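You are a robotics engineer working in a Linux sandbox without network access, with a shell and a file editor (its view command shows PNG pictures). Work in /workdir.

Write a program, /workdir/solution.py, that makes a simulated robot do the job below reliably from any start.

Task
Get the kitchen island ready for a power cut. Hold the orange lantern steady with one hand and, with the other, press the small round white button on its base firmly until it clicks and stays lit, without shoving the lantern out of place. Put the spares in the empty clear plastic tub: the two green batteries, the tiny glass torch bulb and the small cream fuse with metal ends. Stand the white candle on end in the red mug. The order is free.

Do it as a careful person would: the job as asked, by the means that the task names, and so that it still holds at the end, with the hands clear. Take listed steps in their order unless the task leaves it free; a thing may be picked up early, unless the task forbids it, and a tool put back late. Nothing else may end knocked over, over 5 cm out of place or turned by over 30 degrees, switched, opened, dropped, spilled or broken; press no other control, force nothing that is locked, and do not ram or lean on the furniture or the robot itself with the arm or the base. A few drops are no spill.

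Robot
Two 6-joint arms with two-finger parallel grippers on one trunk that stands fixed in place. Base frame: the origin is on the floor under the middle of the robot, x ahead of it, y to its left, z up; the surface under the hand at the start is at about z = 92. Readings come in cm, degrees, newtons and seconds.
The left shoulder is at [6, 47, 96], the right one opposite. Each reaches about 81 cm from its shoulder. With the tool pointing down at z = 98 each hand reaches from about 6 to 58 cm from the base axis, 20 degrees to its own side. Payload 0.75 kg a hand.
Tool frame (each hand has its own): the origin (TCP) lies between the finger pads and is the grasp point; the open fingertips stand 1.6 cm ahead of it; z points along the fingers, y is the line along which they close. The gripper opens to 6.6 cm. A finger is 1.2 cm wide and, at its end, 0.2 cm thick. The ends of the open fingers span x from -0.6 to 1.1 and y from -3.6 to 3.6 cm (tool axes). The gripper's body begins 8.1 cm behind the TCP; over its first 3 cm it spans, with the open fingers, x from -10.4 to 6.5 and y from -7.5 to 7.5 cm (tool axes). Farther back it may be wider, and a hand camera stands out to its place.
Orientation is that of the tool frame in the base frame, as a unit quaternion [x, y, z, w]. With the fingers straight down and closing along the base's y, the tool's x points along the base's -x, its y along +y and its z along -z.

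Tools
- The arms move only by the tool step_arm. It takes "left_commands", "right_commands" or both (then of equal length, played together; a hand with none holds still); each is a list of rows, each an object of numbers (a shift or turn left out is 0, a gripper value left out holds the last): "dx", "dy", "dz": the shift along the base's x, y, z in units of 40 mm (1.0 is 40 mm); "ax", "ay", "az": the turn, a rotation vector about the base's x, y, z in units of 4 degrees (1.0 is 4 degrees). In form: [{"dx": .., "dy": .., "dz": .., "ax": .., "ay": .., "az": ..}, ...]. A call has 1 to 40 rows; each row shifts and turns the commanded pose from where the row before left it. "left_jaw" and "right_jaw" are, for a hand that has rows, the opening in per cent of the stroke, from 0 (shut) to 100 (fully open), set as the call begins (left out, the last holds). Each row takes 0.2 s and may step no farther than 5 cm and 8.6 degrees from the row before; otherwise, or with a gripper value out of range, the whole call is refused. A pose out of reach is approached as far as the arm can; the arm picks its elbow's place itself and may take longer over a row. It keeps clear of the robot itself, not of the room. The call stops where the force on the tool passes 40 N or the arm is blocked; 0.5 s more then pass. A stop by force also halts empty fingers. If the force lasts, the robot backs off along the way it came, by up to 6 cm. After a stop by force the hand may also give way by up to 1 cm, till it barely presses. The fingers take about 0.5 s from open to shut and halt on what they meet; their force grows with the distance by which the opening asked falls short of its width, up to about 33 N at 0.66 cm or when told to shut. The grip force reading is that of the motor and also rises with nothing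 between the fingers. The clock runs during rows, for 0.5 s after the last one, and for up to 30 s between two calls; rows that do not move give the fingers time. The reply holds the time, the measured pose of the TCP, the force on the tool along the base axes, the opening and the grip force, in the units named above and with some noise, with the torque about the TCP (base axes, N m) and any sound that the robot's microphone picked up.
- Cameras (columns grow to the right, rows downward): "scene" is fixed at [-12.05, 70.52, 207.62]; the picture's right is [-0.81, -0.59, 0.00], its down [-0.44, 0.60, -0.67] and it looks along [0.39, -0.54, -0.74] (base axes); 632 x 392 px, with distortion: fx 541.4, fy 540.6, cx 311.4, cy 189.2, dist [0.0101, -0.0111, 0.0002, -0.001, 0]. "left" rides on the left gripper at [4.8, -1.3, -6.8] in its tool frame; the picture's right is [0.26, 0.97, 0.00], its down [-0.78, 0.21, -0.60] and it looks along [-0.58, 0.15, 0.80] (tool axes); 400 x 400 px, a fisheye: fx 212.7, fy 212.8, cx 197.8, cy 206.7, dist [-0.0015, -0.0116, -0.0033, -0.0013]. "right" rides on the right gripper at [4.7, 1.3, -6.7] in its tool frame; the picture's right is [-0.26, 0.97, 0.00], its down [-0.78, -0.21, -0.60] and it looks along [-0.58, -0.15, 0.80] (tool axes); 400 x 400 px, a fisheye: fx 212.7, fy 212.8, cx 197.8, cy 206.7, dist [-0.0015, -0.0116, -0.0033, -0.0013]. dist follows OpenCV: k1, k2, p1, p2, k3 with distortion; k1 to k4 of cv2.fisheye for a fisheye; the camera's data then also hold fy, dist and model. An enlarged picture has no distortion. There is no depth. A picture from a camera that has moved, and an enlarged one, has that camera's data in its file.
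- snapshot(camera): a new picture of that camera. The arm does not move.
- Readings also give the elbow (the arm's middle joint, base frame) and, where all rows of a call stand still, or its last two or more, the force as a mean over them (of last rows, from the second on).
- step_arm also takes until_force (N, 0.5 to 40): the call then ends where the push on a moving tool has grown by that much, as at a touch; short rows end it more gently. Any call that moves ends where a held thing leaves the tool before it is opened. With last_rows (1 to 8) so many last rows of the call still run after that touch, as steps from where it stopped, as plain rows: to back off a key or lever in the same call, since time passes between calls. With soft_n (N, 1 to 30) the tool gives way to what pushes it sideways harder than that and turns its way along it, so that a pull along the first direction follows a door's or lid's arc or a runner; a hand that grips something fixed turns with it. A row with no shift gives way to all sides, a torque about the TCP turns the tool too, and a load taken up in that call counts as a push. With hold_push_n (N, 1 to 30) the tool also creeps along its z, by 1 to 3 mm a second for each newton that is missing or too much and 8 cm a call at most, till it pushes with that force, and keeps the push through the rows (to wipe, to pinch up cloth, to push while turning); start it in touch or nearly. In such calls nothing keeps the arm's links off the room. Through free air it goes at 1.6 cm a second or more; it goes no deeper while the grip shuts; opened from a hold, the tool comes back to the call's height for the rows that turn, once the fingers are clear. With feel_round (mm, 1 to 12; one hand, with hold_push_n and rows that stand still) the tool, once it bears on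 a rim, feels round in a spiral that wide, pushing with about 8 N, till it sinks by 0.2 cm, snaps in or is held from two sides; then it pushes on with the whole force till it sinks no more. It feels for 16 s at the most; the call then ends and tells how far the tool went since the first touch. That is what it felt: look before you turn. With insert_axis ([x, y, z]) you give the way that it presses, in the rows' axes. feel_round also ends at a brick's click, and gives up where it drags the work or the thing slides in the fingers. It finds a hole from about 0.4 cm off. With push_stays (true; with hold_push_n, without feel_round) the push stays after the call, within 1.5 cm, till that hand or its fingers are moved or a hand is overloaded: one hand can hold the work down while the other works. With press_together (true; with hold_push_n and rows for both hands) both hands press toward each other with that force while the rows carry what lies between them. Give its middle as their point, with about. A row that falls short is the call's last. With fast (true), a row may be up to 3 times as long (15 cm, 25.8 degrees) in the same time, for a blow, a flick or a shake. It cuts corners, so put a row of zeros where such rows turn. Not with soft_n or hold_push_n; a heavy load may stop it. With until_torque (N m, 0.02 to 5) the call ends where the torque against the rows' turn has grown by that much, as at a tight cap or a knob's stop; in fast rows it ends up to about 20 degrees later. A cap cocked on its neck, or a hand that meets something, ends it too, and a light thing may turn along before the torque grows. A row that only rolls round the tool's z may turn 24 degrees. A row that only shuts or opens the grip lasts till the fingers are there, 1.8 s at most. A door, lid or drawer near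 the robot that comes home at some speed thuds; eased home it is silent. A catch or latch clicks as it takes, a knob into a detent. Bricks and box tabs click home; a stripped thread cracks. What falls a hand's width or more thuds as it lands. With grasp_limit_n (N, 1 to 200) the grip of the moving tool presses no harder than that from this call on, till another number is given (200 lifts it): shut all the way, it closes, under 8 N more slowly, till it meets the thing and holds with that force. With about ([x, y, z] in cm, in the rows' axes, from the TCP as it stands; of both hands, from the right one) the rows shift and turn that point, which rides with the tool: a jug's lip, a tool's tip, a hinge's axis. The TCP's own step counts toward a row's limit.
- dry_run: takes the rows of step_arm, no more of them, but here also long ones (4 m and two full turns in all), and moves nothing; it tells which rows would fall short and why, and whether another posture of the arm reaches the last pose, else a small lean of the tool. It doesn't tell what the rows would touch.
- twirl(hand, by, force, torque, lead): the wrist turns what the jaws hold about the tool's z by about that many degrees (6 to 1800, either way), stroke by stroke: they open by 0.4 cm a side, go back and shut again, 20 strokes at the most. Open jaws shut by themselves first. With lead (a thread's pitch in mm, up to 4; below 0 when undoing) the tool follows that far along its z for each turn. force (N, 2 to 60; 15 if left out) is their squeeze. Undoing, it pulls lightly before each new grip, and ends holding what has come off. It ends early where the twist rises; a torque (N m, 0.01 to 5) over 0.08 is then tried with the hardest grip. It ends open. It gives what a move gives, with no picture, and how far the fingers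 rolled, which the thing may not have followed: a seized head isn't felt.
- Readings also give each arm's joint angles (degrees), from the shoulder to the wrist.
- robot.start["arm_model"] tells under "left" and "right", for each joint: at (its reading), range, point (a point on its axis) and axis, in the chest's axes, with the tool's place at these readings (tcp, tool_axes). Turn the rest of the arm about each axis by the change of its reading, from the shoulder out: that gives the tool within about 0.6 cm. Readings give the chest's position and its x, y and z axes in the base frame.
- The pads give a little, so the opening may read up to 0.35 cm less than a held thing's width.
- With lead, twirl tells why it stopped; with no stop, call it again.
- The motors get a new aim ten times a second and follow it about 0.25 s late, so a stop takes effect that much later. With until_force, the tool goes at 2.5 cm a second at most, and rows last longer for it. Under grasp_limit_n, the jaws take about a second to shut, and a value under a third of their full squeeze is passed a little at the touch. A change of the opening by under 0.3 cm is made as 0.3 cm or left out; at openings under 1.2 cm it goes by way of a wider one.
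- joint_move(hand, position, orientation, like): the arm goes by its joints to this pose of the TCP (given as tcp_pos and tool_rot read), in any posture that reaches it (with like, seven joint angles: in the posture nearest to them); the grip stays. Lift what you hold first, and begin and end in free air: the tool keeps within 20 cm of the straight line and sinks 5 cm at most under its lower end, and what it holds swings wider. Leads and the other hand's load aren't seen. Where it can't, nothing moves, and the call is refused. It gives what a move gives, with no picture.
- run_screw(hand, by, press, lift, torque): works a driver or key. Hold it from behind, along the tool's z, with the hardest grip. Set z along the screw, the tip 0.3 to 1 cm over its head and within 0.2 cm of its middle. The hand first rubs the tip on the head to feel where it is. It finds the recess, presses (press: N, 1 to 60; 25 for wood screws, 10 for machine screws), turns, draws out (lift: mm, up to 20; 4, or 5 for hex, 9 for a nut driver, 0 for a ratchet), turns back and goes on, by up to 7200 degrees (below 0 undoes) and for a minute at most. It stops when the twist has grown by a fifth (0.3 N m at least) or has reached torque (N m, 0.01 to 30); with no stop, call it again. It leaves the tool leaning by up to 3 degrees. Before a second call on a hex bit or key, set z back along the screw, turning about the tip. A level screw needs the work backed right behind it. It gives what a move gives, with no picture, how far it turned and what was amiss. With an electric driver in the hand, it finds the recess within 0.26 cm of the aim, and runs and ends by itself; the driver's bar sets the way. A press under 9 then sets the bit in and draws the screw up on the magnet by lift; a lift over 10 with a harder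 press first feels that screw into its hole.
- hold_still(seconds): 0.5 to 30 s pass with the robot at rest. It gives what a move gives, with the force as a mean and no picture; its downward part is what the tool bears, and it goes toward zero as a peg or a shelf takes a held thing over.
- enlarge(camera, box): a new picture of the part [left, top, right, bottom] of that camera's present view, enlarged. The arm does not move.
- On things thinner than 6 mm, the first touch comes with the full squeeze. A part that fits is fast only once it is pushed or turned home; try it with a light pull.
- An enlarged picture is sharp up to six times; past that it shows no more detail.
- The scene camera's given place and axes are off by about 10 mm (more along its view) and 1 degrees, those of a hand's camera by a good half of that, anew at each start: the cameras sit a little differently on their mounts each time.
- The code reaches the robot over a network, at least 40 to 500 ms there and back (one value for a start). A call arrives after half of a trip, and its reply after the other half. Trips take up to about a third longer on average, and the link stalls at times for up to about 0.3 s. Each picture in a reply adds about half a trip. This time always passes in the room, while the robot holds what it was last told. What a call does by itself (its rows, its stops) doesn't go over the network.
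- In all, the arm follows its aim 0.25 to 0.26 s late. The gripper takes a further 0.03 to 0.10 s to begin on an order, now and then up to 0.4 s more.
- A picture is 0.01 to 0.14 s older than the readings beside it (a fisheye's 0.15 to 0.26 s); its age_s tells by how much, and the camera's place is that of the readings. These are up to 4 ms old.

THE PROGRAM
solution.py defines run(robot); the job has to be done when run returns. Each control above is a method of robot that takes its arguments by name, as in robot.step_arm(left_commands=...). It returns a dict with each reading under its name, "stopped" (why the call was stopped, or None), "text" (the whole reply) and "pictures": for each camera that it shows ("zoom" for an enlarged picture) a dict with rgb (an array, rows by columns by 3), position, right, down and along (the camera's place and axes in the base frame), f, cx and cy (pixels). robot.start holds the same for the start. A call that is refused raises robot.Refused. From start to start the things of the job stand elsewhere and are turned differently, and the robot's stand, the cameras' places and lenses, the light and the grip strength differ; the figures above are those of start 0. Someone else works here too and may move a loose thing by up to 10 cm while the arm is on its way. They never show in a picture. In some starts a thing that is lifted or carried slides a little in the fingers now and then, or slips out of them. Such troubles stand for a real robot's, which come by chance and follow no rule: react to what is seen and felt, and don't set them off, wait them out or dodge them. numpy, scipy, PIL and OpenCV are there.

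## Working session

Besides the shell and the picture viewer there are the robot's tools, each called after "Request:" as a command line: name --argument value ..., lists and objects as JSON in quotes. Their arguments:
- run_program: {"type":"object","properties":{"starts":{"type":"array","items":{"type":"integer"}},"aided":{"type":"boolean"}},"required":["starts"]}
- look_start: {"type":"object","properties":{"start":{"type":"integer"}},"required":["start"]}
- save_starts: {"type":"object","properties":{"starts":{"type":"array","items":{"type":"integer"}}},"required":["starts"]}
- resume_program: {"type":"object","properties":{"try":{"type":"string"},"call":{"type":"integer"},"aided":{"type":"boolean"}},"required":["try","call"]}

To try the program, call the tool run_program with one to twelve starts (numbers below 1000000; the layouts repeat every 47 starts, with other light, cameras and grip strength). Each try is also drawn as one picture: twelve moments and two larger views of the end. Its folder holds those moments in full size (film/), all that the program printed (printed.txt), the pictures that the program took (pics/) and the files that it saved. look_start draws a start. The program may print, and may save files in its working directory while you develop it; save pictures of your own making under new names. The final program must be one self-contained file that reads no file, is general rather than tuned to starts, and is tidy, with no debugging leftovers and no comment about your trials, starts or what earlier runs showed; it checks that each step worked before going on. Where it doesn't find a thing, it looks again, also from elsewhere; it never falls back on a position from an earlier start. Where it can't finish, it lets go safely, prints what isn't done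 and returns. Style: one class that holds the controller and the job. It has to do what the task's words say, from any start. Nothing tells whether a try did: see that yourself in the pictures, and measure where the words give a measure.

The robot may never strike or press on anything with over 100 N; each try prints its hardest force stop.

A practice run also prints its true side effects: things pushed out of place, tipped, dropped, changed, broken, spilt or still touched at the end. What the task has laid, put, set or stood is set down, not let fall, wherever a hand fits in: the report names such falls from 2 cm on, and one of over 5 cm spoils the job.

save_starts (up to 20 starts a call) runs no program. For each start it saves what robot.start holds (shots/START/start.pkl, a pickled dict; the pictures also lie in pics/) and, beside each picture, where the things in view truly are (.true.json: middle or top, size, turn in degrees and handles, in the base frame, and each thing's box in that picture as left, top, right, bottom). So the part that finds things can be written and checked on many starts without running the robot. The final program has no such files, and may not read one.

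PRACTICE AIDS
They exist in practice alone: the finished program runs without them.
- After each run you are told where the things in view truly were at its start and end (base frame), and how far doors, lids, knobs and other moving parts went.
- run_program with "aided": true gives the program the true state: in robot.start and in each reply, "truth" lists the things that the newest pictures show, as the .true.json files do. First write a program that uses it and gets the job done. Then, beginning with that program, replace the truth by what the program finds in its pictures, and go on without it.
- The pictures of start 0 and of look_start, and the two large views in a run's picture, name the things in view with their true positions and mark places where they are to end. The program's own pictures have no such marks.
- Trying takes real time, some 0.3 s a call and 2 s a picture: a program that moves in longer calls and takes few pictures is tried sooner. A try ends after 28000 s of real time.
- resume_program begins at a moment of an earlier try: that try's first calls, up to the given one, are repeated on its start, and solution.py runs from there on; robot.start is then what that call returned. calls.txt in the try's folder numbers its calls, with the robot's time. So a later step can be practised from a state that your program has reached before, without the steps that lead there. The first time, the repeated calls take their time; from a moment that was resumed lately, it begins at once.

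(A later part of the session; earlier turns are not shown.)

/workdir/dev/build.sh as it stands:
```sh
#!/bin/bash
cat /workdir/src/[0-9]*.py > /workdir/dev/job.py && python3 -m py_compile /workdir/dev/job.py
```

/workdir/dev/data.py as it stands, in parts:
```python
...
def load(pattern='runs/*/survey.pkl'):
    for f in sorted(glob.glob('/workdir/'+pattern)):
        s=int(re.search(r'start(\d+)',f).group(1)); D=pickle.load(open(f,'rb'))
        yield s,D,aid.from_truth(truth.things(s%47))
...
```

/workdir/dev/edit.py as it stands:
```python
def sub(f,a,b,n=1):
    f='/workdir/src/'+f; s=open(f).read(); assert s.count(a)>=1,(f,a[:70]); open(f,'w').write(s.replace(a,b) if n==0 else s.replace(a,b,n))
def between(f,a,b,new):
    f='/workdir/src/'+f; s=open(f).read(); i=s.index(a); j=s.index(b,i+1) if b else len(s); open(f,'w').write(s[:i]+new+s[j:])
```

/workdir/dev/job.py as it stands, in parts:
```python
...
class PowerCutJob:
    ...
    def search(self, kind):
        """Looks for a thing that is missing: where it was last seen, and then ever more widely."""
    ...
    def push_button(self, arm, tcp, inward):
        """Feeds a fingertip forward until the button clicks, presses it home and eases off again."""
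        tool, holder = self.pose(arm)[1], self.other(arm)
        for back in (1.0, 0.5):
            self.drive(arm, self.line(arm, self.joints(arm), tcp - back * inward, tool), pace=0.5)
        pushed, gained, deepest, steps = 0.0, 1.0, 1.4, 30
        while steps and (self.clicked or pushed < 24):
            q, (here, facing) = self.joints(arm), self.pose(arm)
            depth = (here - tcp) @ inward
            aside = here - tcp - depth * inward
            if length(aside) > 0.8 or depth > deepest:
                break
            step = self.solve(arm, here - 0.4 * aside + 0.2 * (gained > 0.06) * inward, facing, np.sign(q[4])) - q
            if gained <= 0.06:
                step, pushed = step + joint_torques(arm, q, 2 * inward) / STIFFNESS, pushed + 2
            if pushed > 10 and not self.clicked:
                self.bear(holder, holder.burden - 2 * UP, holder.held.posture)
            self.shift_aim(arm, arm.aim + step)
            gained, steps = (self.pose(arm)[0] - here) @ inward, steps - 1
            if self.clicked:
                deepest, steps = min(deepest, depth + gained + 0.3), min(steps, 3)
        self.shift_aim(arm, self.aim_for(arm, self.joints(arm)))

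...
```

View /workdir/runs/029_start211/film.png

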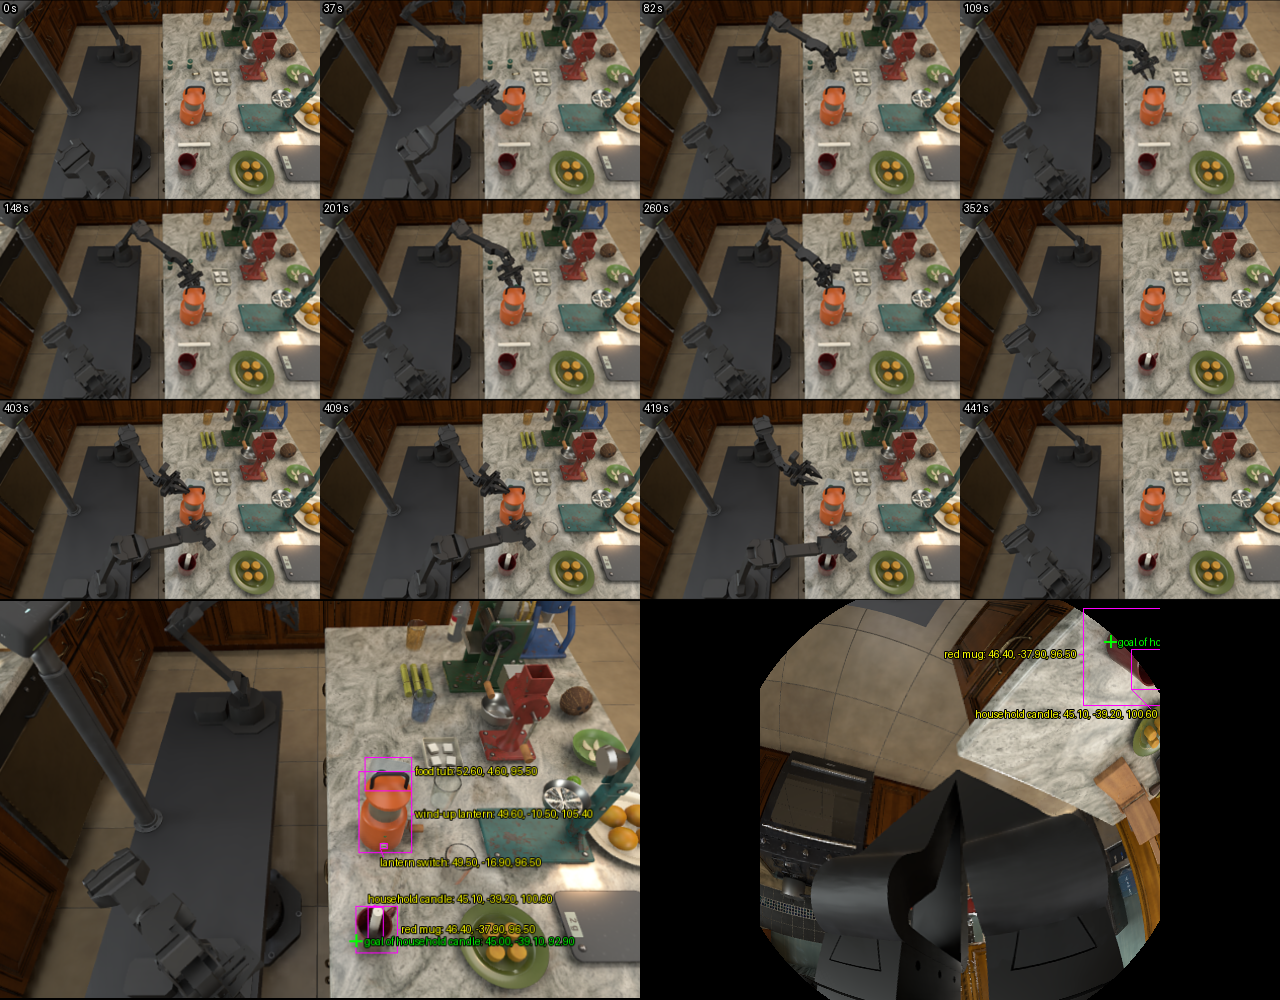

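```bash
cd /workdir && python3 - <<'E'
import pickle,numpy as np
for run in ('029_start211','029_start212','029_start214'):
    log=pickle.load(open(f'runs/{run}/log.pkl','rb')); t=0; prev=None
    print('==',run)
    for i,(m,k,r) in enumerate(log):
        t=r.get('time',t)
        if r.get('pictures'):
            b=[(np.round(x['centre'],1).tolist()) for x in r.get('truth',[]) if 'battery' in x['name']]
            if b and b!=prev and len(b)==2: print(i,round(t),b); prev=b
E
grep -n -E "shows_inside|SETBACK|lower|put " runs/029_start211/log.txt | cut -c1-170 | head -50
```

```text
== 029_start211
0 0 [[39.6, 26.6, 95.0], [52.4, 27.4, 95.0]]
101 190 [[39.6, 26.6, 95.0], [53.1, 2.1, 104.9]]
112 204 [[39.6, 26.6, 95.0], [53.2, 1.8, 105.0]]
114 207 [[39.6, 26.6, 95.0], [53.2, 1.9, 104.5]]
129 225 [[39.6, 26.6, 95.0], [52.8, 2.6, 95.4]]
145 254 [[50.8, 5.5, 104.6], [52.8, 2.6, 95.4]]
159 275 [[50.9, 5.7, 95.4], [52.8, 2.6, 95.4]]
== 029_start212
0 0 [[33.8, 1.3, 95.0], [45.3, 24.6, 95.0]]
90 235 [[52.7, -1.1, 104.8], [45.3, 24.6, 95.0]]
104 258 [[52.5, -1.9, 95.4], [45.3, 24.6, 95.0]]
119 297 [[52.5, -1.9, 95.4], [47.0, 2.3, 104.9]]
134 321 [[52.5, -1.9, 95.4], [47.0, 2.0, 95.8]]
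== 029_start214
0 0 [[40.1, 7.0, 95.0], [48.8, 31.9, 95.0]]
106 278 [[44.2, -1.2, 95.0], [48.8, 31.9, 95.0]]
153 379 [[44.2, -1.2, 95.0], [53.5, 0.6, 104.9]]
154 379 [[44.2, -1.2, 95.0], [53.5, 0.5, 105.0]]
167 402 [[44.2, -1.2, 95.0], [53.2, 0.5, 95.4]]
181 435 [[53.5, -3.4, 105.5], [53.2, 0.5, 95.4]]
197 461 [[52.9, -3.3, 95.4], [53.2, 0.5, 95.4]]
291 676 [[53.0, -3.3, 95.4], [53.3, 0.4, 95.4]]
293 678 [[53.1, -3.4, 95.4], [53.3, 0.4, 95.4]]
295 680 [[53.1, -3.4, 95.4], [53.3, 0.3, 95.4]]
21:  39     84s  put left tub
24:  49     97s   lowered [-0.07 -0.01 -0.19] width 1.3
30:  57    114s   shows_inside fuse(55.4,5.8,0.0,161) True err(0.1,0.0,-180) z1.1 t7
41:  68    136s  put left tub
44:  78    149s   lowered [-0.01  0.03 -0.07] width 0.9
50:  87    164s   shows_inside bulb(56.1,2.7,0.0,121) True err(0.1,-0.1,-7) z1.0 t67
52:  87    164s   shows_inside fuse(55.4,5.8,0.0,-19) True err(0.1,-0.0,0) z1.1 t7
64:  99    185s  put left tub
67: 107    197s   lowered [0.08 0.14 0.81] width 3.24
68: 107    197s SETBACK the battery comes to rest too high
72: 112    204s  put left tub
75: 123    217s   lowered [-0.15 -0.11 -0.28] width 3.24
82: 131    230s   shows_inside battery(52.6,2.2,0.0,0) True err(-0.2,-0.4,-27) z3.4 t0
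84: 131    230s   shows_inside fuse(55.2,5.7,0.0,-19) True err(-0.1,-0.1,-0) z1.1 t7
86: 131    230s   shows_inside bulb(55.9,1.1,0.0,-117) True err(-0.1,-1.7,115) z1.0 t67
98: 143    250s  put left tub
101: 153    264s   lowered [ 0.09 -0.08  0.26] width 3.24
108: 161    280s   shows_inside battery(50.6,5.6,0.0,128) True err(-0.3,-0.1,-60) z3.4 t0
110: 161    280s   shows_inside fuse(55.2,5.7,0.0,-19) True err(-0.1,-0.1,0) z1.1 t7
112: 161    280s   shows_inside bulb(56.7,2.5,0.0,58) True err(0.7,-0.3,-70) z1.0 t67
115: 161    280s   shows_inside battery(52.7,2.3,0.0,90) True err(-0.1,-0.3,63) z3.4 t0
133: 179    313s  put right mug
136: 189    332s   lowered [0.17 0.27 0.73] width 1.94
143: 197    350s   shows_inside standing candle(45.0,-39.3,0.0,0) True err(-0.1,-0.2,19) z8.6 t90
```

```bash
cd /workdir && sed -n 1,200p dev/trace_job.py; cat dev/harness.py; grep -n -E "SETBACK|search|no bulb" -A0 runs/029_start213/log.txt | cut -c1-200; ls runs/029_start211 runs/029_start211/film; du -sh runs; df -h /workdir | tail -1
```

```text
"""Development only: a job that logs what it does, beside the truth where there is one."""
import sys,time,pickle; sys.path.insert(0,'/workdir/dev')
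import job
from job import *
import harness, aid
def name(x):
    if isinstance(x,SimpleNamespace): return getattr(x,'kind',None) or getattr(x,'name','*')
    return x if isinstance(x,(str,int,float)) else '.'
def brief(t): return f'{t.kind}({t.centre[0]:.1f},{t.centre[1]:.1f},{t.centre[2]-TOP:.1f},{t.yaw:.0f})'
class Traced(PowerCutJob):
    depth=0; truth=[]; raw=[]
    def say(s,*a): print(f'{len(s.robot.log)-1:4d} {s.robot.t:6.0f}s'+' '*s.depth,*a)
    def call(s,control,**k):
        if s.robot.t>1500: raise harness.End('time cap')
        r=super().call(control,**k)
        if r.get('truth') and r.get('pictures'): s.raw=r['truth']; s.truth=aid.from_truth(r['truth'])
        return r
    def force(s,arm): return np.array(s.reply.get(arm.name+'_mean force',s.reply[arm.name+'_ft_force']))
    def true(s,thing):
        T=[t for t in s.truth if t.kind==thing.kind.split()[-1]]
        if not T: return '-'
        t=min(T,key=lambda t:length(t.centre-thing.centre)); d=thing.centre-t.centre
        return f'err({d[0]:.1f},{d[1]:.1f},{wrap(thing.yaw-t.yaw):.0f}) z{t.z-TOP:.1f} t{t.tilt}'
    def confirm(s,thing,views,**k):
        b=brief(thing)
        try: super().confirm(thing,views,**k)
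        finally: s.say('confirm',b,'->',brief(thing),f'{s.score:.2f}','reg' if getattr(views[0],'points',None) is not None else 'UNREG',s.true(thing))
    def take_stock(s,views):
        super().take_stock(views); s.truth=aid.from_truth(s.robot.start.get('truth',[]))
        s.say('stock',len(views),'views; edge',s.edge,'scene',s.scene_error)
        for t in s.things: s.say('  ',brief(t),f'{t.score:.2f}',s.true(t))
        for v in views: v.cues={}
        pickle.dump(dict(views=views,edge=s.edge,things=s.things),open('survey.pkl','wb'))
    def set_jaw(s,arm,opening,*a):
        w=super().set_jaw(arm,opening,*a); p,R=s.pose(arm); s.say('jaw',arm.name,opening,'->',w,'F',s.reply[arm.name+'_finger_force'],'tip',p+R@TIP-TOP*UP,'z',R[:,2],'q',s.joints(arm).round(0)); return w
    def detect(s,kind,*a,**k):
        t=super().detect(kind,*a,**k)
        if s.depth>2 or s.robot.t>70: s.say('detect',kind,t and (brief(t),round(t.score,2),s.true(t)))
        return t
    def plan_place(s,arm,thing,grasp,target,**k):
        p=super().plan_place(arm,thing,grasp,target,**k)
        s.say('plan',arm.name,len(grasp.cost),'grasps ->',name(target),p and f'{p.cost:.1f} at {p.origin-TOP*UP} z {p.tool[:,2]} roll {p.grasp.tool[2,1]:.2f}'); return p
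    def lower(s,arm,tcp,*a,**k):
        h=super().lower(arm,tcp,*a,**k); s.say('lowered',s.pose(arm)[0]-tcp,'width',s.width(arm)); return h
def wrapped(m):
    f=getattr(Traced,m)
    def g(s,*a,**k):
        s.say(m,*[name(x) for x in a]); s.depth+=1
        try: return f(s,*a,**k)
        finally: s.depth-=1
    setattr(Traced,m,g)
for m in 'deliver pick put take take_handle release find_wick check_delivery unload recover stroke light_lantern restore_lantern press hold'.split():
    if hasattr(Traced,m): wrapped(m)
_settle=job.settle
def settle(*a,**k):
    t=_settle(*a,**k)
    if sys._getframe(1).f_code.co_name=='confirm': Traced.score=t.score
    return t
job.settle=settle
_w=job.wick_contrast
def wick(*a): c=_w(*a); print('      wick',round(float(c),3)); return c
job.wick_contrast=wick
def after(m,text):
    f=getattr(Traced,m)
    def g(s,*a,**k):
        r=f(s,*a,**k); t=text(s,r,*a)
        if t: s.say(m,t)
        return r
    setattr(Traced,m,g)
def lantern_truth(s):
    if 'truth' not in s.robot.start: return ''
    s.call('snapshot',camera='scene')
    return str([(t['centre'],t.get('yaw'),t.get('tilt')) for t in s.raw if 'wind-up' in t['name']]+[t['now'] for t in s.raw if 'switch' in t['name']])
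after('pressing_pose',lambda s,r,L:brief(L)+' -> '+brief(r))
after('plan_press',lambda s,r,L,*a:None if a else r and f'{r.presser.name} {r.cost:.1f} push {heading(L.yaw+90)@r.tool} q {r.posture.round(0)} hold z {r.grasp.tool[:,2]} q {r.grasp.way[0].round(0)}' or 'none')
after('plan_stroke',lambda s,r,arm,L,sh,*a:not a and r and f'{arm.name} {r.last}/{len(sh.yaws)-1} lift {sh.lift} cost {r.cost:.1f} y_z {r.grasp.tool[2,1]:.2f}')
after('find_button',lambda s,r,arm,L,tool:f'{(r[0]+touch_points(tool,r[1])-on(L,BUTTON))@about(2,L.yaw)} '+lantern_truth(s))
after('let_go_of_handle',lambda s,r,arm:lantern_truth(s))
after('bear',lambda s,r,arm,f,q:f'{f} moved {s.pose(arm)[0]-s.pose(arm,q)[0]} F {s.force(arm)} '+lantern_truth(s))
_pb=Traced.push_button
def push_button(s,arm,tcp,inward):
    R=about(2,bearing(inward)-90)
    def shift_aim(a,aim):
        r=PowerCutJob.shift_aim(s,a,aim); s.say('  push',(s.pose(a)[0]-tcp)@R,'F',(s.force(a)@R).round(0),'heard',r.get('heard'),lantern_truth(s) if s.clicked or r.get('heard') else ''); return r
    s.shift_aim=shift_aim
    try: _pb(s,arm,tcp,inward)
    finally: del s.shift_aim
Traced.push_button=push_button
_sl=Traced.let_go_of_handle
def let_go_of_handle(s,arm): s.say('before set down',lantern_truth(s),s.width(arm)); _sl(s,arm)
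Traced.let_go_of_handle=let_go_of_handle
after('see_lantern',lambda s,r:brief(r)+f' {r.score:.2f} '+s.true(r))
after('take_handle',lambda s,r,*a:'seen '+brief(r)+f' {r.score:.2f} '+lantern_truth(s))
def report(s,trouble):
    import traceback
    s.say('SETBACK',trouble)
    if not isinstance(trouble,(Setback,s.robot.Refused)): traceback.print_exc(file=sys.stdout)
Traced.report=report
after('shows_inside',lambda s,r,t,c,v:f'{brief(t)} {r} '+s.true(t))
after('route',lambda s,r,arm,*a:'NONE' if r is None else len(r)>2 and f'{len(r)} legs')
"""Development only: records every call, and replays records."""
import pickle, sys, time, traceback, contextlib, numpy as np
np.set_printoptions(suppress=True,linewidth=200,precision=2)
class Recorder:
    def __init__(s,robot): s._r=robot; s.start=robot.start; s.Refused=robot.Refused; s.log=[('start',{},robot.start)]; s.t=0
    def __getattr__(s,name):
        if name[0]=='_': raise AttributeError(name)
        def call(**k):
            try: r=getattr(s._r,name)(**k)
            except s.Refused as e: s.log.append((name,k,{'refused':str(e)})); print('   REFUSED',name,e); raise
            s.log.append((name,k,r)); s.t=r.get('time',s.t)
            if r.get('stopped'): print('   STOPPED',len(s.log)-1,r['stopped'])
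            for a in r:
                if 'sound' in a or 'hear' in a: print('   SOUND',len(s.log)-1,a,r[a])
            return r
        return call
class End(BaseException): pass
class Replay:
    class Refused(Exception): pass
    def __init__(s,run,stop=None): s.log=pickle.load(open(run+'/log.pkl','rb')); s.start=s.log[0][2]; s.n=0; s.stop=stop or len(s.log)
    def __getattr__(s,name):
        if name[0]=='_': raise AttributeError(name)
        def call(**k):
            s.n+=1
            if s.n>=min(s.stop,len(s.log)): raise End('end')
            n,kk,r=s.log[s.n]
            if n!=name: raise End(f'diverged at {s.n}: {name} vs {n}')
            if 'refused' in r: raise s.Refused(r['refused'])
            return r
        return call
def main(robot,body):
    rec=Recorder(robot); t0=time.time()
    with open('log.txt','w',buffering=1) as f, contextlib.redirect_stdout(f):
        try: body(rec)
        except End as e: print('ABORTED',e); err='aborted'
        except Exception: traceback.print_exc(file=f); err=traceback.format_exc()[-300:]
        else: err=''
        print('real time',round(time.time()-t0),'cpu',round(time.process_time()))
    pickle.dump(rec.log,open('log.pkl','wb'))
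    if err: print(err)
41:  88    162s SETBACK no bulb is to be seen
runs/029_start211:
calls.txt
film
film.png
job.py
log.pkl
log.txt
pics
printed.txt
solution.py
survey.pkl

runs/029_start211/film:
00_0s.png
01_37s.png
02_82s.png
03_109s.png
04_148s.png
05_201s.png
06_260s.png
07_352s.png
08_403s.png
09_409s.png
10_419s.png
11_441s.png
12G	runs
/dev/vda        252G   14G   69G  17% /
```

```bash
cd /workdir && sed -n 1,62p runs/029_start213/log.txt | cut -c1-170
```

```text
  27     49s stock 8 views; edge 30.0 scene [ 0.95 -0.57 -0.97 -0.5  -0.16  0.62]
  27     49s    lantern(46.8,-8.3,0.0,-147) 0.74 err(0.0,0.0,1) z13.4 t0
  27     49s    mug(42.2,-41.0,0.0,-24) 0.72 err(0.2,-0.4,-1) z4.5 t0
  27     49s    battery(38.5,13.7,0.0,-105) 0.51 err(-0.0,0.1,29) z3.0 t0
  27     49s    battery(45.0,34.5,0.0,0) 0.46 err(-0.1,0.3,-65) z3.0 t0
  27     49s    tub(52.7,13.9,0.0,-95) 0.69 err(0.4,-0.2,2) z3.5 t0
  27     49s    candle(33.3,-16.9,0.0,101) 0.72 err(-0.1,-0.1,-180) z1.0 t0
  27     49s    fuse(32.7,26.4,0.0,-92) 0.56 err(-0.1,0.1,1) z0.7 t0
  27     49s recover
  29     63s deliver fuse tub
  29     63s  check_delivery tub
  29     63s  pick fuse .
  29     63s   plan left 1352 grasps -> tub 15.4 at [52.09 11.36  1.74] z [ 0.15 -0.37 -0.91] roll -0.00
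  29     63s   plan right 0 grasps -> tub None
  29     63s   take left fuse *
  30     67s    jaw left 2.8 -> 2.81 F 0.0 tip [28.19 46.69 27.68] z [ 0.35 -0.01 -0.94] q [ -0. -32.  91.  -0. 100.  -1.]
  32     71s    confirm fuse(32.7,26.4,0.0,-92) -> fuse(32.7,26.4,0.0,-93) 0.63 reg err(-0.1,0.1,0) z0.7 t0
  34     73s    confirm fuse(32.7,26.4,0.0,-93) -> fuse(32.7,26.4,0.0,-94) 0.61 reg err(-0.1,0.1,-1) z0.7 t0
  36     78s    jaw left 0 -> 1.29 F 19.3 tip [32.53 26.19  0.09] z [-0.01 -0.13 -0.99] q [ -33.   -2.  117.   -7.   61. -117.]
  38     82s  put left tub
  38     82s   plan left 1 grasps -> tub 15.8 at [55.45 14.67  1.9 ] z [ 0.32 -0.26 -0.91] roll -0.00
  41     86s   confirm tub(52.7,13.9,0.0,-95) -> tub(51.9,13.6,0.0,-96) 0.69 UNREG err(-0.4,-0.5,1) z3.5 t0
  49     97s   lowered [-0.06  0.04  0.  ] width 1.29
  49     97s   release left 2.4
  50    100s    jaw left 2.4 -> 2.38 F 0.1 tip [54.63 14.43  2.05] z [ 0.33 -0.26 -0.91] q [ -33.   29.   71.   -2.   55. -128.]
  53    104s  check_delivery tub
  57    111s   confirm tub(51.9,13.6,0.0,-96) -> tub(52.7,13.6,0.0,-95) 0.59 reg err(0.4,-0.5,2) z3.5 t0
  57    111s   detect fuse ('fuse(54.3,14.2,0.0,95)', 0.46, 'err(0.1,-0.1,-180) z1.1 t45')
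  57    111s   shows_inside fuse(54.3,14.2,0.0,95) True err(0.1,-0.1,-180) z1.1 t45
  57    111s recover
  59    114s deliver bulb tub
  59    114s  check_delivery tub
  67    120s  detect bulb None
  67    120s  detect bulb None
  75    129s  detect bulb None
  77    134s  detect bulb None
  79    138s  detect bulb None
  82    146s  detect bulb None
  85    155s  detect bulb None
  88    162s  detect bulb None
  88    162s SETBACK no bulb is to be seen
  88    162s recover
  91    169s deliver bulb tub
  91    169s  check_delivery tub
  99    175s  detect bulb None
 104    189s  detect bulb ('bulb(50.7,3.1,0.0,-92)', 0.61, 'err(0.1,0.1,-1) z0.6 t0')
 104    189s  pick bulb .
 104    189s   plan left 4 grasps -> tub 20.8 at [56.46 14.64  2.43] z [ 0.41 -0.04 -0.91] roll -0.35
 104    189s   plan right 0 grasps -> tub None
 104    189s   take left bulb *
 106    197s    confirm bulb(50.7,3.1,0.0,-92) -> bulb(50.7,2.9,0.0,-92) 0.67 reg err(0.1,-0.1,-1) z0.6 t0
 108    200s    confirm bulb(50.7,2.9,0.0,-92) -> bulb(50.7,2.9,0.0,-90) 0.67 reg err(0.1,-0.1,1) z0.6 t0
 111    206s    jaw left 0 -> 1.01 F 12.9 tip [50.56  2.89  0.27] z [ 0.32 -0.18 -0.93] q [ -47.   43.   50.    7.   67. -131.]
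 113    209s  put left tub
 113    209s   plan left 1 grasps -> tub 17.7 at [56.33 14.5   2.01] z [ 0.39 -0.13 -0.91] roll -0.35
 116    214s   confirm tub(52.7,13.6,0.0,-95) -> tub(52.2,13.5,0.0,-95) 0.61 UNREG err(-0.1,-0.6,2) z3.5 t0
 121    221s   lowered [ 0.01 -0.   -0.05] width 1.01
 121    221s   release left 2.1
 122    223s    jaw left 2.1 -> 2.11 F 0.0 tip [55.83 14.37  2.43] z [ 0.38 -0.13 -0.91] q [ -35.   32.   65.    8.   59. -138.]
 125    228s  check_delivery tub
 129    235s   confirm tub(52.2,13.5,0.0,-95) -> tub(52.6,13.6,0.0,-97) 0.61 UNREG err(0.3,-0.5,0) z3.5 t0
 129    235s   detect bulb ('bulb(55.7,13.7,0.0,-90)', 0.48, 'err(-0.1,-0.7,-9) z1.0 t0')
```

```bash
cd /workdir && sed -n 1,95p runs/029_start214/log.txt | cut -c1-170
```

```text
  24     50s stock 7 views; edge 35.0 scene [ 0.07 -0.54  0.1  -0.44  0.27  0.  ]
  24     50s    lantern(51.7,-21.5,0.0,98) 0.60 err(-0.4,-0.1,0) z13.4 t0
  24     50s    mug(51.4,-35.9,0.0,-153) 0.53 err(-0.4,-0.2,-0) z4.5 t0
  24     50s    battery(39.8,7.1,0.0,-38) 0.57 err(-0.3,0.1,-124) z3.0 t0
  24     50s    battery(48.7,32.1,0.0,0) 0.50 err(-0.1,0.2,-83) z3.0 t0
  24     50s    tub(55.5,-1.6,0.0,-107) 0.67 err(0.1,-0.4,-88) z3.5 t0
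  24     50s    candle(38.2,-35.7,0.0,75) 0.79 err(-0.6,-0.4,180) z1.0 t0
  24     50s    fuse(50.0,9.6,0.0,166) 0.48 err(-0.2,0.0,179) z0.7 t0
  24     50s    bulb(41.0,-4.5,0.0,-162) 0.71 err(-0.4,0.0,-0) z0.6 t0
  24     50s recover
  26     65s deliver fuse tub
  26     65s  check_delivery tub
  26     65s  pick fuse .
  26     65s   plan left 801 grasps -> tub inf at [60.41  0.91  1.23] z [ 0.52 -0.18 -0.84] roll -0.33
  26     65s   plan right 0 grasps -> tub None
  26     65s   plan left 7101 grasps -> tub inf at [59.23  0.52  1.91] z [-0.09  0.35 -0.93] roll 0.03
  26     65s   plan right 1 grasps -> tub 50.7 at [55.94  2.33  4.25] z [ 0.5   0.51 -0.7 ] roll -0.50
  26     65s   take right fuse *
  27     74s    jaw right 2.8 -> 2.81 F 0.1 tip [ 25.56 -47.83  26.93] z [ 0.33 -0.   -0.94] q [ -4. -36.  95.   1. 102.  -3.]
  27     74s    route 4 legs
  29     84s    confirm fuse(50.0,9.6,0.0,166) -> fuse(50.0,9.6,0.0,167) 0.54 reg err(-0.2,0.0,180) z0.7 t0
  31     86s    confirm fuse(50.0,9.6,0.0,167) -> fuse(49.9,9.6,0.0,167) 0.56 reg err(-0.3,0.0,180) z0.7 t0
  34     93s    jaw right 0 -> 1.19 F 16.7 tip [49.73  9.66  1.15] z [ 0.52  0.56 -0.64] q [  55.   45.   57.  -13.   28. -122.]
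   STOPPED 35 stopped in row 3 (right hand): the held thing left the tool; the commanded pose is now the measured one
  38    100s    jaw right 2.8 -> 2.81 F 0.1 tip [48.08  5.42  6.35] z [ 0.51  0.55 -0.66] q [  53.   33.   68.  -10.   30. -126.]
  38    100s SETBACK the fuse has slipped out of the right hand
  38    100s recover
  41    111s deliver fuse tub
  41    111s  check_delivery tub
  45    124s   confirm tub(55.5,-1.6,0.0,-107) -> tub(55.4,-1.1,0.0,-110) 0.73 UNREG err(0.0,0.1,-91) z3.5 t0
  45    124s   detect fuse None
  45    124s   shows_inside fuse(47.1,4.6,0.0,167) False err(-3.2,-5.3,163) z0.7 t23
  49    134s  detect fuse ('fuse(50.1,10.0,0.0,-178)', 0.42, 'err(-0.2,0.1,178) z0.7 t23')
  49    134s  pick fuse .
  49    134s   plan left 516 grasps -> tub inf at [58.99  1.7   3.73] z [ 0.14 -0.46 -0.88] roll -0.41
  49    134s   plan right 0 grasps -> tub None
  49    134s   plan left 4454 grasps -> tub inf at [54.44 -0.96  1.29] z [ 0.45 -0.15 -0.88] roll -0.23
  49    134s   plan right 0 grasps -> tub None
  49    134s   plan left 531 grasps -> worktop 14.1 at [ 43.29 -11.95   0.  ] z [ 0.47 -0.49 -0.73] roll 0.20
  49    134s   plan right 0 grasps -> worktop None
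  49    134s   take left fuse *
  50    143s    jaw left 2.8 -> 2.81 F 0.0 tip [27.06 46.76 26.51] z [ 0.35  0.01 -0.94] q [ -1. -35.  95.   1.  99.  -1.]
  52    149s    confirm fuse(50.1,10.0,0.0,-178) -> fuse(49.9,9.7,0.0,-174) 0.36 UNREG err(-0.4,-0.2,-178) z0.7 t23
  54    152s    confirm fuse(49.9,9.7,0.0,-174) -> fuse(49.9,9.7,0.0,-174) 0.17 UNREG err(-0.4,-0.2,-178) z0.7 t23
  54    152s SETBACK the fuse does not show where it was
  54    152s recover
  58    162s deliver fuse tub
  58    162s  check_delivery tub
  62    173s  detect fuse ('fuse(50.1,9.9,0.0,-178)', 0.45, 'err(-0.2,0.0,178) z0.7 t23')
  62    173s  pick fuse .
  62    173s   plan left 510 grasps -> tub inf at [55.79  0.95  2.12] z [ 0.45 -0.02 -0.89] roll 0.24
  62    173s   plan right 0 grasps -> tub None
  62    173s   plan left 4107 grasps -> tub inf at [59.47  0.04  0.83] z [ 0.09 -0.63 -0.78] roll 0.06
  62    173s   plan right 1 grasps -> tub 38.6 at [55.36  2.27  4.15] z [ 0.45  0.56 -0.69] roll -0.39
  62    173s   take right fuse *
  64    186s    confirm fuse(50.1,9.9,0.0,-178) -> fuse(50.0,10.0,0.0,-177) 0.55 reg err(-0.3,0.1,179) z0.7 t23
  67    190s    confirm fuse(50.0,10.0,0.0,-177) -> fuse(50.0,10.0,0.0,-177) 0.55 reg err(-0.3,0.1,179) z0.7 t23
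  69    196s    jaw right 0 -> 1.28 F 18.5 tip [49.82 10.03  0.93] z [ 0.51  0.53 -0.67] q [  55.   47.   52.  -13.   34. -131.]
  71    200s  put right tub
  71    200s   plan right 1 grasps -> tub 38.2 at [56.86  2.07  4.22] z [ 0.61  0.42 -0.67] roll -0.39
  74    204s   confirm tub(55.4,-1.1,0.0,-110) -> tub(55.6,-1.6,0.0,-110) 0.74 reg err(0.1,-0.4,-91) z3.5 t0
  81    215s   lowered [-0.08  0.1  -0.09] width 1.28
  81    215s   release right 2.4
  82    217s    jaw right 2.4 -> 2.38 F 0.0 tip [56.86  1.55  4.87] z [ 0.61  0.42 -0.67] q [  47.   42.   55.  -17.   37. -132.]
  84    220s  check_delivery tub
  88    231s   confirm tub(55.6,-1.6,0.0,-110) -> tub(55.6,-1.0,0.0,-108) 0.64 reg err(0.1,0.2,-89) z3.5 t0
  88    231s   detect fuse ('fuse(57.2,-3.8,0.0,-177)', 0.39, 'err(-0.2,-0.2,-1) z1.1 t108')
  88    231s   shows_inside fuse(57.2,-3.8,0.0,-177) True err(-0.2,-0.2,-1) z1.1 t108
  88    231s recover
  90    234s deliver bulb tub
  90    234s  check_delivery tub
  90    234s  pick bulb .
  90    234s   plan left 271 grasps -> tub inf at [52.64 -0.65  0.87] z [-0.67  0.09 -0.74] roll -0.38
  90    234s   plan right 1316 grasps -> tub 32.3 at [55.89  3.    4.08] z [ 0.55  0.52 -0.66] roll 0.26
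  90    234s   take right bulb *
  92    243s    confirm bulb(41.0,-4.5,0.0,-162) -> bulb(40.9,-4.5,0.0,-162) 0.43 reg err(-0.5,-0.0,0) z0.6 t0
  95    247s    confirm bulb(40.9,-4.5,0.0,-162) -> bulb(40.9,-4.5,0.0,-162) 0.31 reg err(-0.5,-0.0,0) z0.6 t0
  95    247s SETBACK the bulb does not show where it was
  95    247s recover
  99    258s deliver bulb tub
  99    258s  check_delivery tub
 103    266s  detect bulb ('bulb(41.0,-4.5,0.0,-167)', 0.53, 'err(-0.4,0.0,-5) z0.6 t0')
 103    266s  pick bulb .
 103    266s   plan left 291 grasps -> tub 30.5 at [56.99 -0.35  4.18] z [ 0.51 -0.48 -0.71] roll -0.17
 103    266s   plan right 1270 grasps -> tub 31.1 at [57.07  1.96  4.11] z [ 0.5   0.57 -0.65] roll -0.08
 103    266s   take left bulb *
 104    272s    jaw left 2.5 -> 2.49 F 0.0 tip [26.52 47.15 26.99] z [ 0.35  0.01 -0.94] q [  0. -35.  95.   0. 101.   0.]
 106    278s    confirm bulb(41.0,-4.5,0.0,-167) -> bulb(41.0,-4.3,0.0,-172) 0.50 reg err(-0.4,0.2,-10) z0.6 t0
 108    281s    confirm bulb(41.0,-4.3,0.0,-172) -> bulb(41.1,-4.4,0.0,-167) 0.44 reg err(-0.3,0.1,-5) z0.6 t0
 111    287s    jaw left 0 -> 1.1 F 11.9 tip [41.16 -4.5   0.51] z [ 0.62  0.01 -0.78] q [-67.  47.  48.  37.  72. -92.]
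 113    291s  put left tub
 113    291s   plan left 1 grasps -> tub 26.5 at [57.56 -1.74  3.2 ] z [ 0.56 -0.49 -0.66] roll -0.17
 116    296s   confirm tub(55.6,-1.0,0.0,-108) -> tub(55.4,-1.1,0.0,-109) 0.76 UNREG err(-0.1,0.1,-90) z3.5 t0
 122    306s   lowered [-0.22 -0.   -0.06] width 1.1
 122    306s   release left 2.1
```

```bash
cd /workdir && grep -n -E "push|bear|find_button|SOUND|plan_press" runs/028_start197/log.txt | cut -c1-210 | tail -32
```

```text
142: 177    339s  plan_press right 6.0 push [0.04 0.46 0.89] q [  8.  36.  77.  72.  65. -40.] hold z [ 0.78 -0.62  0.07] q [-55.  42.  47. 100.  20. -99.]
146: 178    339s  plan_press right 6.1 push [0.09 0.51 0.86] q [  9.  33.  80.  71.  61. -35.] hold z [ 0.77 -0.62  0.12] q [ -55.   42.   49.  114.   21. -114.]
154: 192    369s  bear [ -0.  -0. -12.] moved [-0.07 -0.11 -0.15] F [ 3.27 -2.54 20.3 ] [([57.7, -8.5, 105.4], 3.0, 0), -0.0]
155: 198    373s  find_button [ 0.18  0.01 -0.03] [([57.7, -8.5, 105.4], 3.0, 0), -0.0]
156: 201    378s    push [ 0.05 -0.24  0.02] F [-18.  -5.   1.] heard None 
157: 202    379s    push [ 0.09 -0.21  0.05] F [-19.  -6.   0.] heard None 
158: 203    381s    push [ 0.18 -0.15  0.04] F [-7. -5.  2.] heard None 
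159: 204    383s    push [ 0.22 -0.07  0.02] F [-11.  -5.   1.] heard None 
160:   SOUND 205 heard click
161: 206    384s    push [ 0.21 -0.02  0.02] F [-9. -6.  2.] heard click [([57.7, -8.5, 105.4], 3.0, 0), 0.17]
162: 208    386s    push [ 0.17  0.06 -0.05] F [ 8. -4.  4.] heard None [([57.7, -8.5, 105.4], 3.0, 0), 0.24]
163: 210    388s    push [ 0.13  0.12 -0.18] F [ 5. -4.  2.] heard None [([57.7, -8.5, 105.4], 3.0, 0), 0.3]
164: 212    390s    push [ 0.09  0.16 -0.2 ] F [11. -3.  2.] heard None [([57.7, -8.5, 105.4], 3.0, 0), 0.34]
165: 214    392s    push [ 0.24 -0.05 -0.17] F [-19.  -6.   1.] heard None [([57.7, -8.5, 105.4], 3.0, 0), 0.14]
167: 219    397s  bear [0. 0. 0.] moved [ 0.01 -0.04 -0.01] F [ 1.92 -3.12 -6.35] [([57.7, -8.5, 105.4], 3.0, 0), -0.0]
```

```bash
cd /workdir && for r in runs/02[6789]_*; do python3 - $r <<'E'
import sys,re
L=open(sys.argv[1]+'/log.txt').read().splitlines()
out=[]
for l in L:
    m=re.search(r'push \[(.*?)\] F \[(.*?)\] heard (\S+)(.*)',l)
    if m:
        sw=re.findall(r'([-\d.e]+)\]$',m.group(4).strip())
        if sw: out.append(sw[0]+('*' if m.group(3)!='None' else '')+'/'+m.group(2).split()[1].rstrip('.'))
print(sys.argv[1][5:],' '.join(out))
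E
done
```

```text
026_start113 0.28*/-22 0.4/-26 0.4/-33 0.4/-34 0.4/-26
026_start141 0.26*/-17 0.4/-18 0.4/-25 0.4/-11 0.36/-17
026_start151 0.21*/-14 0.4/-17 0.4/-23 0.4/-22 0.4/-12
026_start154 0.3*/-13 0.4/-13 0.4/-15 0.4/-20 0.4/-8
026_start165 0.27*/-22 0.4/-24 0.4/-29 0.4/-25
026_start171 0.23*/-20 0.4/-21 0.4/-25 0.4/-12
026_start173 0.21*/-5 0.3/-5 0.4/-6 0.4/-7 0.18/-3
026_start174 0.22*/-16 0.4/-22 0.4/-25 0.4/-24 0.39/-21
027_start189 0.19*/-17 0.32/-18 0.4/-21 0.4/-24 0.4/-11
027_start190 0.25*/-22 0.4/-23 0.4/-24 0.4/-13
027_start191 0.17*/-19 0.34/-20 0.4/-21 0.4/-20
027_start192 0.31*/-21 0.4/-27 0.4/-28 0.4/-23
027_start193 0.23*/-11 0.36/-12 0.4/-15 0.4/-18 0.37/-9
027_start194 0.17*/-9 0.21/-4 0.34/-2 0.37/-6 0.39/-7
027_start195 0.2*/-7 0.29/-9 0.4/-11 0.4/-10 0.29/-8
027_start196 0.2*/-9 0.34/-11 0.4/-10 0.4/-11 0.35/-9
027_start197 0.17*/-6 0.22/-6 0.35/-6 0.4/-6 0.35/-7
027_start199 
027_start200 0.37*/-24 0.4/-30 0.4/-31 0.4/-23
027_start202 0.3*/-27 0.39/-28 0.4/-32 0.4/-20 0.35/-26
028_start188 0.25*/-17 0.4/-18 0.4/-21 0.4/-20 0.4/-13
028_start196 0.22*/-6 0.32/-8 0.4/-11 0.4/-13 0.4/-11
028_start197 0.17*/-6 0.24/-4 0.3/-4 0.34/-3 0.14/-6
028_start198 0.23*/-15 0.39/-17 0.4/-18 0.4/-19 0.4/-14
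028_start199 0.24*/-8 0.31/-15 0.39/-16 0.4/-18 0.28/-14
028_start201 0.26*/-13 0.4/-16 0.4/-21 0.4/-22 0.4/-13
028_start202 0.24*/-22 0.29/-17 0.39/-15 0.4/-20 0.36/-16
028_start203 0.23*/-18 0.34/-18 0.4/-22 0.4/-26 0.23/-7
028_start204 0.17*/-24 0.37/-24 0.4/-32 0.4/-27
028_start205 0.25*/-21 0.36/-22 0.4/-23 0.4/-26 0.4/-12
028_start206 0.19*/-11 0.31/-18 0.4/-19 0.4/-17 0.33/-5
028_start207 0.21*/-23 0.35/-24 0.4/-29 0.4/-30 0.4/-24
029_start208 0.19*/-17 0.32/-18 0.4/-21 0.4/-18 0.4/-10
029_start209 0.3*/-12 0.38/-15 0.4/-18 0.4/-13 0.4/-13
029_start210 0.33*/-20 0.4/-22 0.4/-24 0.4/-28 0.4/-21
029_start211 0.26*/-7 0.28/-5 0.4/-3 0.4/-7 0.35/-7
029_start212 0.2*/-20 0.35/-20 0.4/-28 0.4/-30 0.4/-15
029_start213 0.33*/-18 0.4/-23 0.4/-24 0.4/-21
029_start214 0.19*/-20 0.31/-20 0.4/-23 0.4/-17
029_start215 0.28*/-20 0.4/-21 0.4/-27 0.4/-11
029_start216 0.2*/-16 0.36/-19 0.4/-17 0.4/-24 0.4/-5
029_start217 0.28*/-19 0.4/-20 0.4/-25 0.4/-26 0.4/-8
029_start218 0.27*/-22 0.4/-23 0.4/-24 0.4/-25 0.4/-25
029_start219 0.21*/-21 0.31/-22 0.4/-25 0.4/-31 0.4/-17
```

```bash
cd /workdir && PYTHONPATH=dev python3 - <<'E'
from edit import sub
sub('80_lantern.py',"min(deepest, depth + gained + 0.3), min(steps, 3)","min(deepest, depth + gained + 0.3), min(steps, 4)")
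E
bash dev/build.sh; grep -n "min(steps" dev/job.py; cat > dev/press.py <<'E'
import sys,re,glob
for run in sorted(sum([glob.glob('/workdir/runs/'+a+'*') for a in sys.argv[1:]],[])):
    out=[];pos=[]
    for l in open(run+'/log.txt').read().splitlines():
        m=re.search(r'push \[(.*?)\] F \[(.*?)\] heard (\S+)(.*)',l)
        if m:
            sw=re.findall(r'([-\d.e]+)\]$',m.group(4).strip())
            if sw: out.append(sw[0]+('*' if m.group(3)!='None' else ''))
        if ' push [' in l or 'find_button' in l:
            p=re.findall(r'\(\[([-\d.]+), ([-\d.]+), ([-\d.]+)\], ([-\d.]+), (\S+?)\)',l)
            if p: pos.append([float(x) for x in p[0]])
    d=max([((p[0]-pos[0][0])**2+(p[1]-pos[0][1])**2)**.5 for p in pos] or [0]); tilt=max([p[4] for p in pos] or [0])
    print(run.split('/')[-1][4:],' '.join(out),f'| moved {d:.1f} tilt {tilt}')
E
python3 dev/press.py 029
```

```text
1984:                deepest, steps = min(deepest, depth + gained + 0.3), min(steps, 4)
start208 0.19* 0.32 0.4 0.4 0.4 | moved 0.4 tilt 0.0
start209 0.3* 0.38 0.4 0.4 0.4 | moved 0.0 tilt 0.0
start210 0.33* 0.4 0.4 0.4 0.4 | moved 0.4 tilt 0.0
start211 0.26* 0.28 0.4 0.4 0.35 | moved 0.0 tilt 0.0
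start212 0.2* 0.35 0.4 0.4 0.4 | moved 0.2 tilt 0.0
start213 0.33* 0.4 0.4 0.4 | moved 0.3 tilt 0.0
start214 0.19* 0.31 0.4 0.4 | moved 0.2 tilt 0.0
start215 0.28* 0.4 0.4 0.4 | moved 0.2 tilt 0.0
start216 0.2* 0.36 0.4 0.4 0.4 | moved 0.0 tilt 0.0
start217 0.28* 0.4 0.4 0.4 0.4 | moved 0.2 tilt 0.0
start218 0.27* 0.4 0.4 0.4 0.4 | moved 0.4 tilt 0.0
start219 0.21* 0.31 0.4 0.4 0.4 | moved 0.2 tilt 0.0
```

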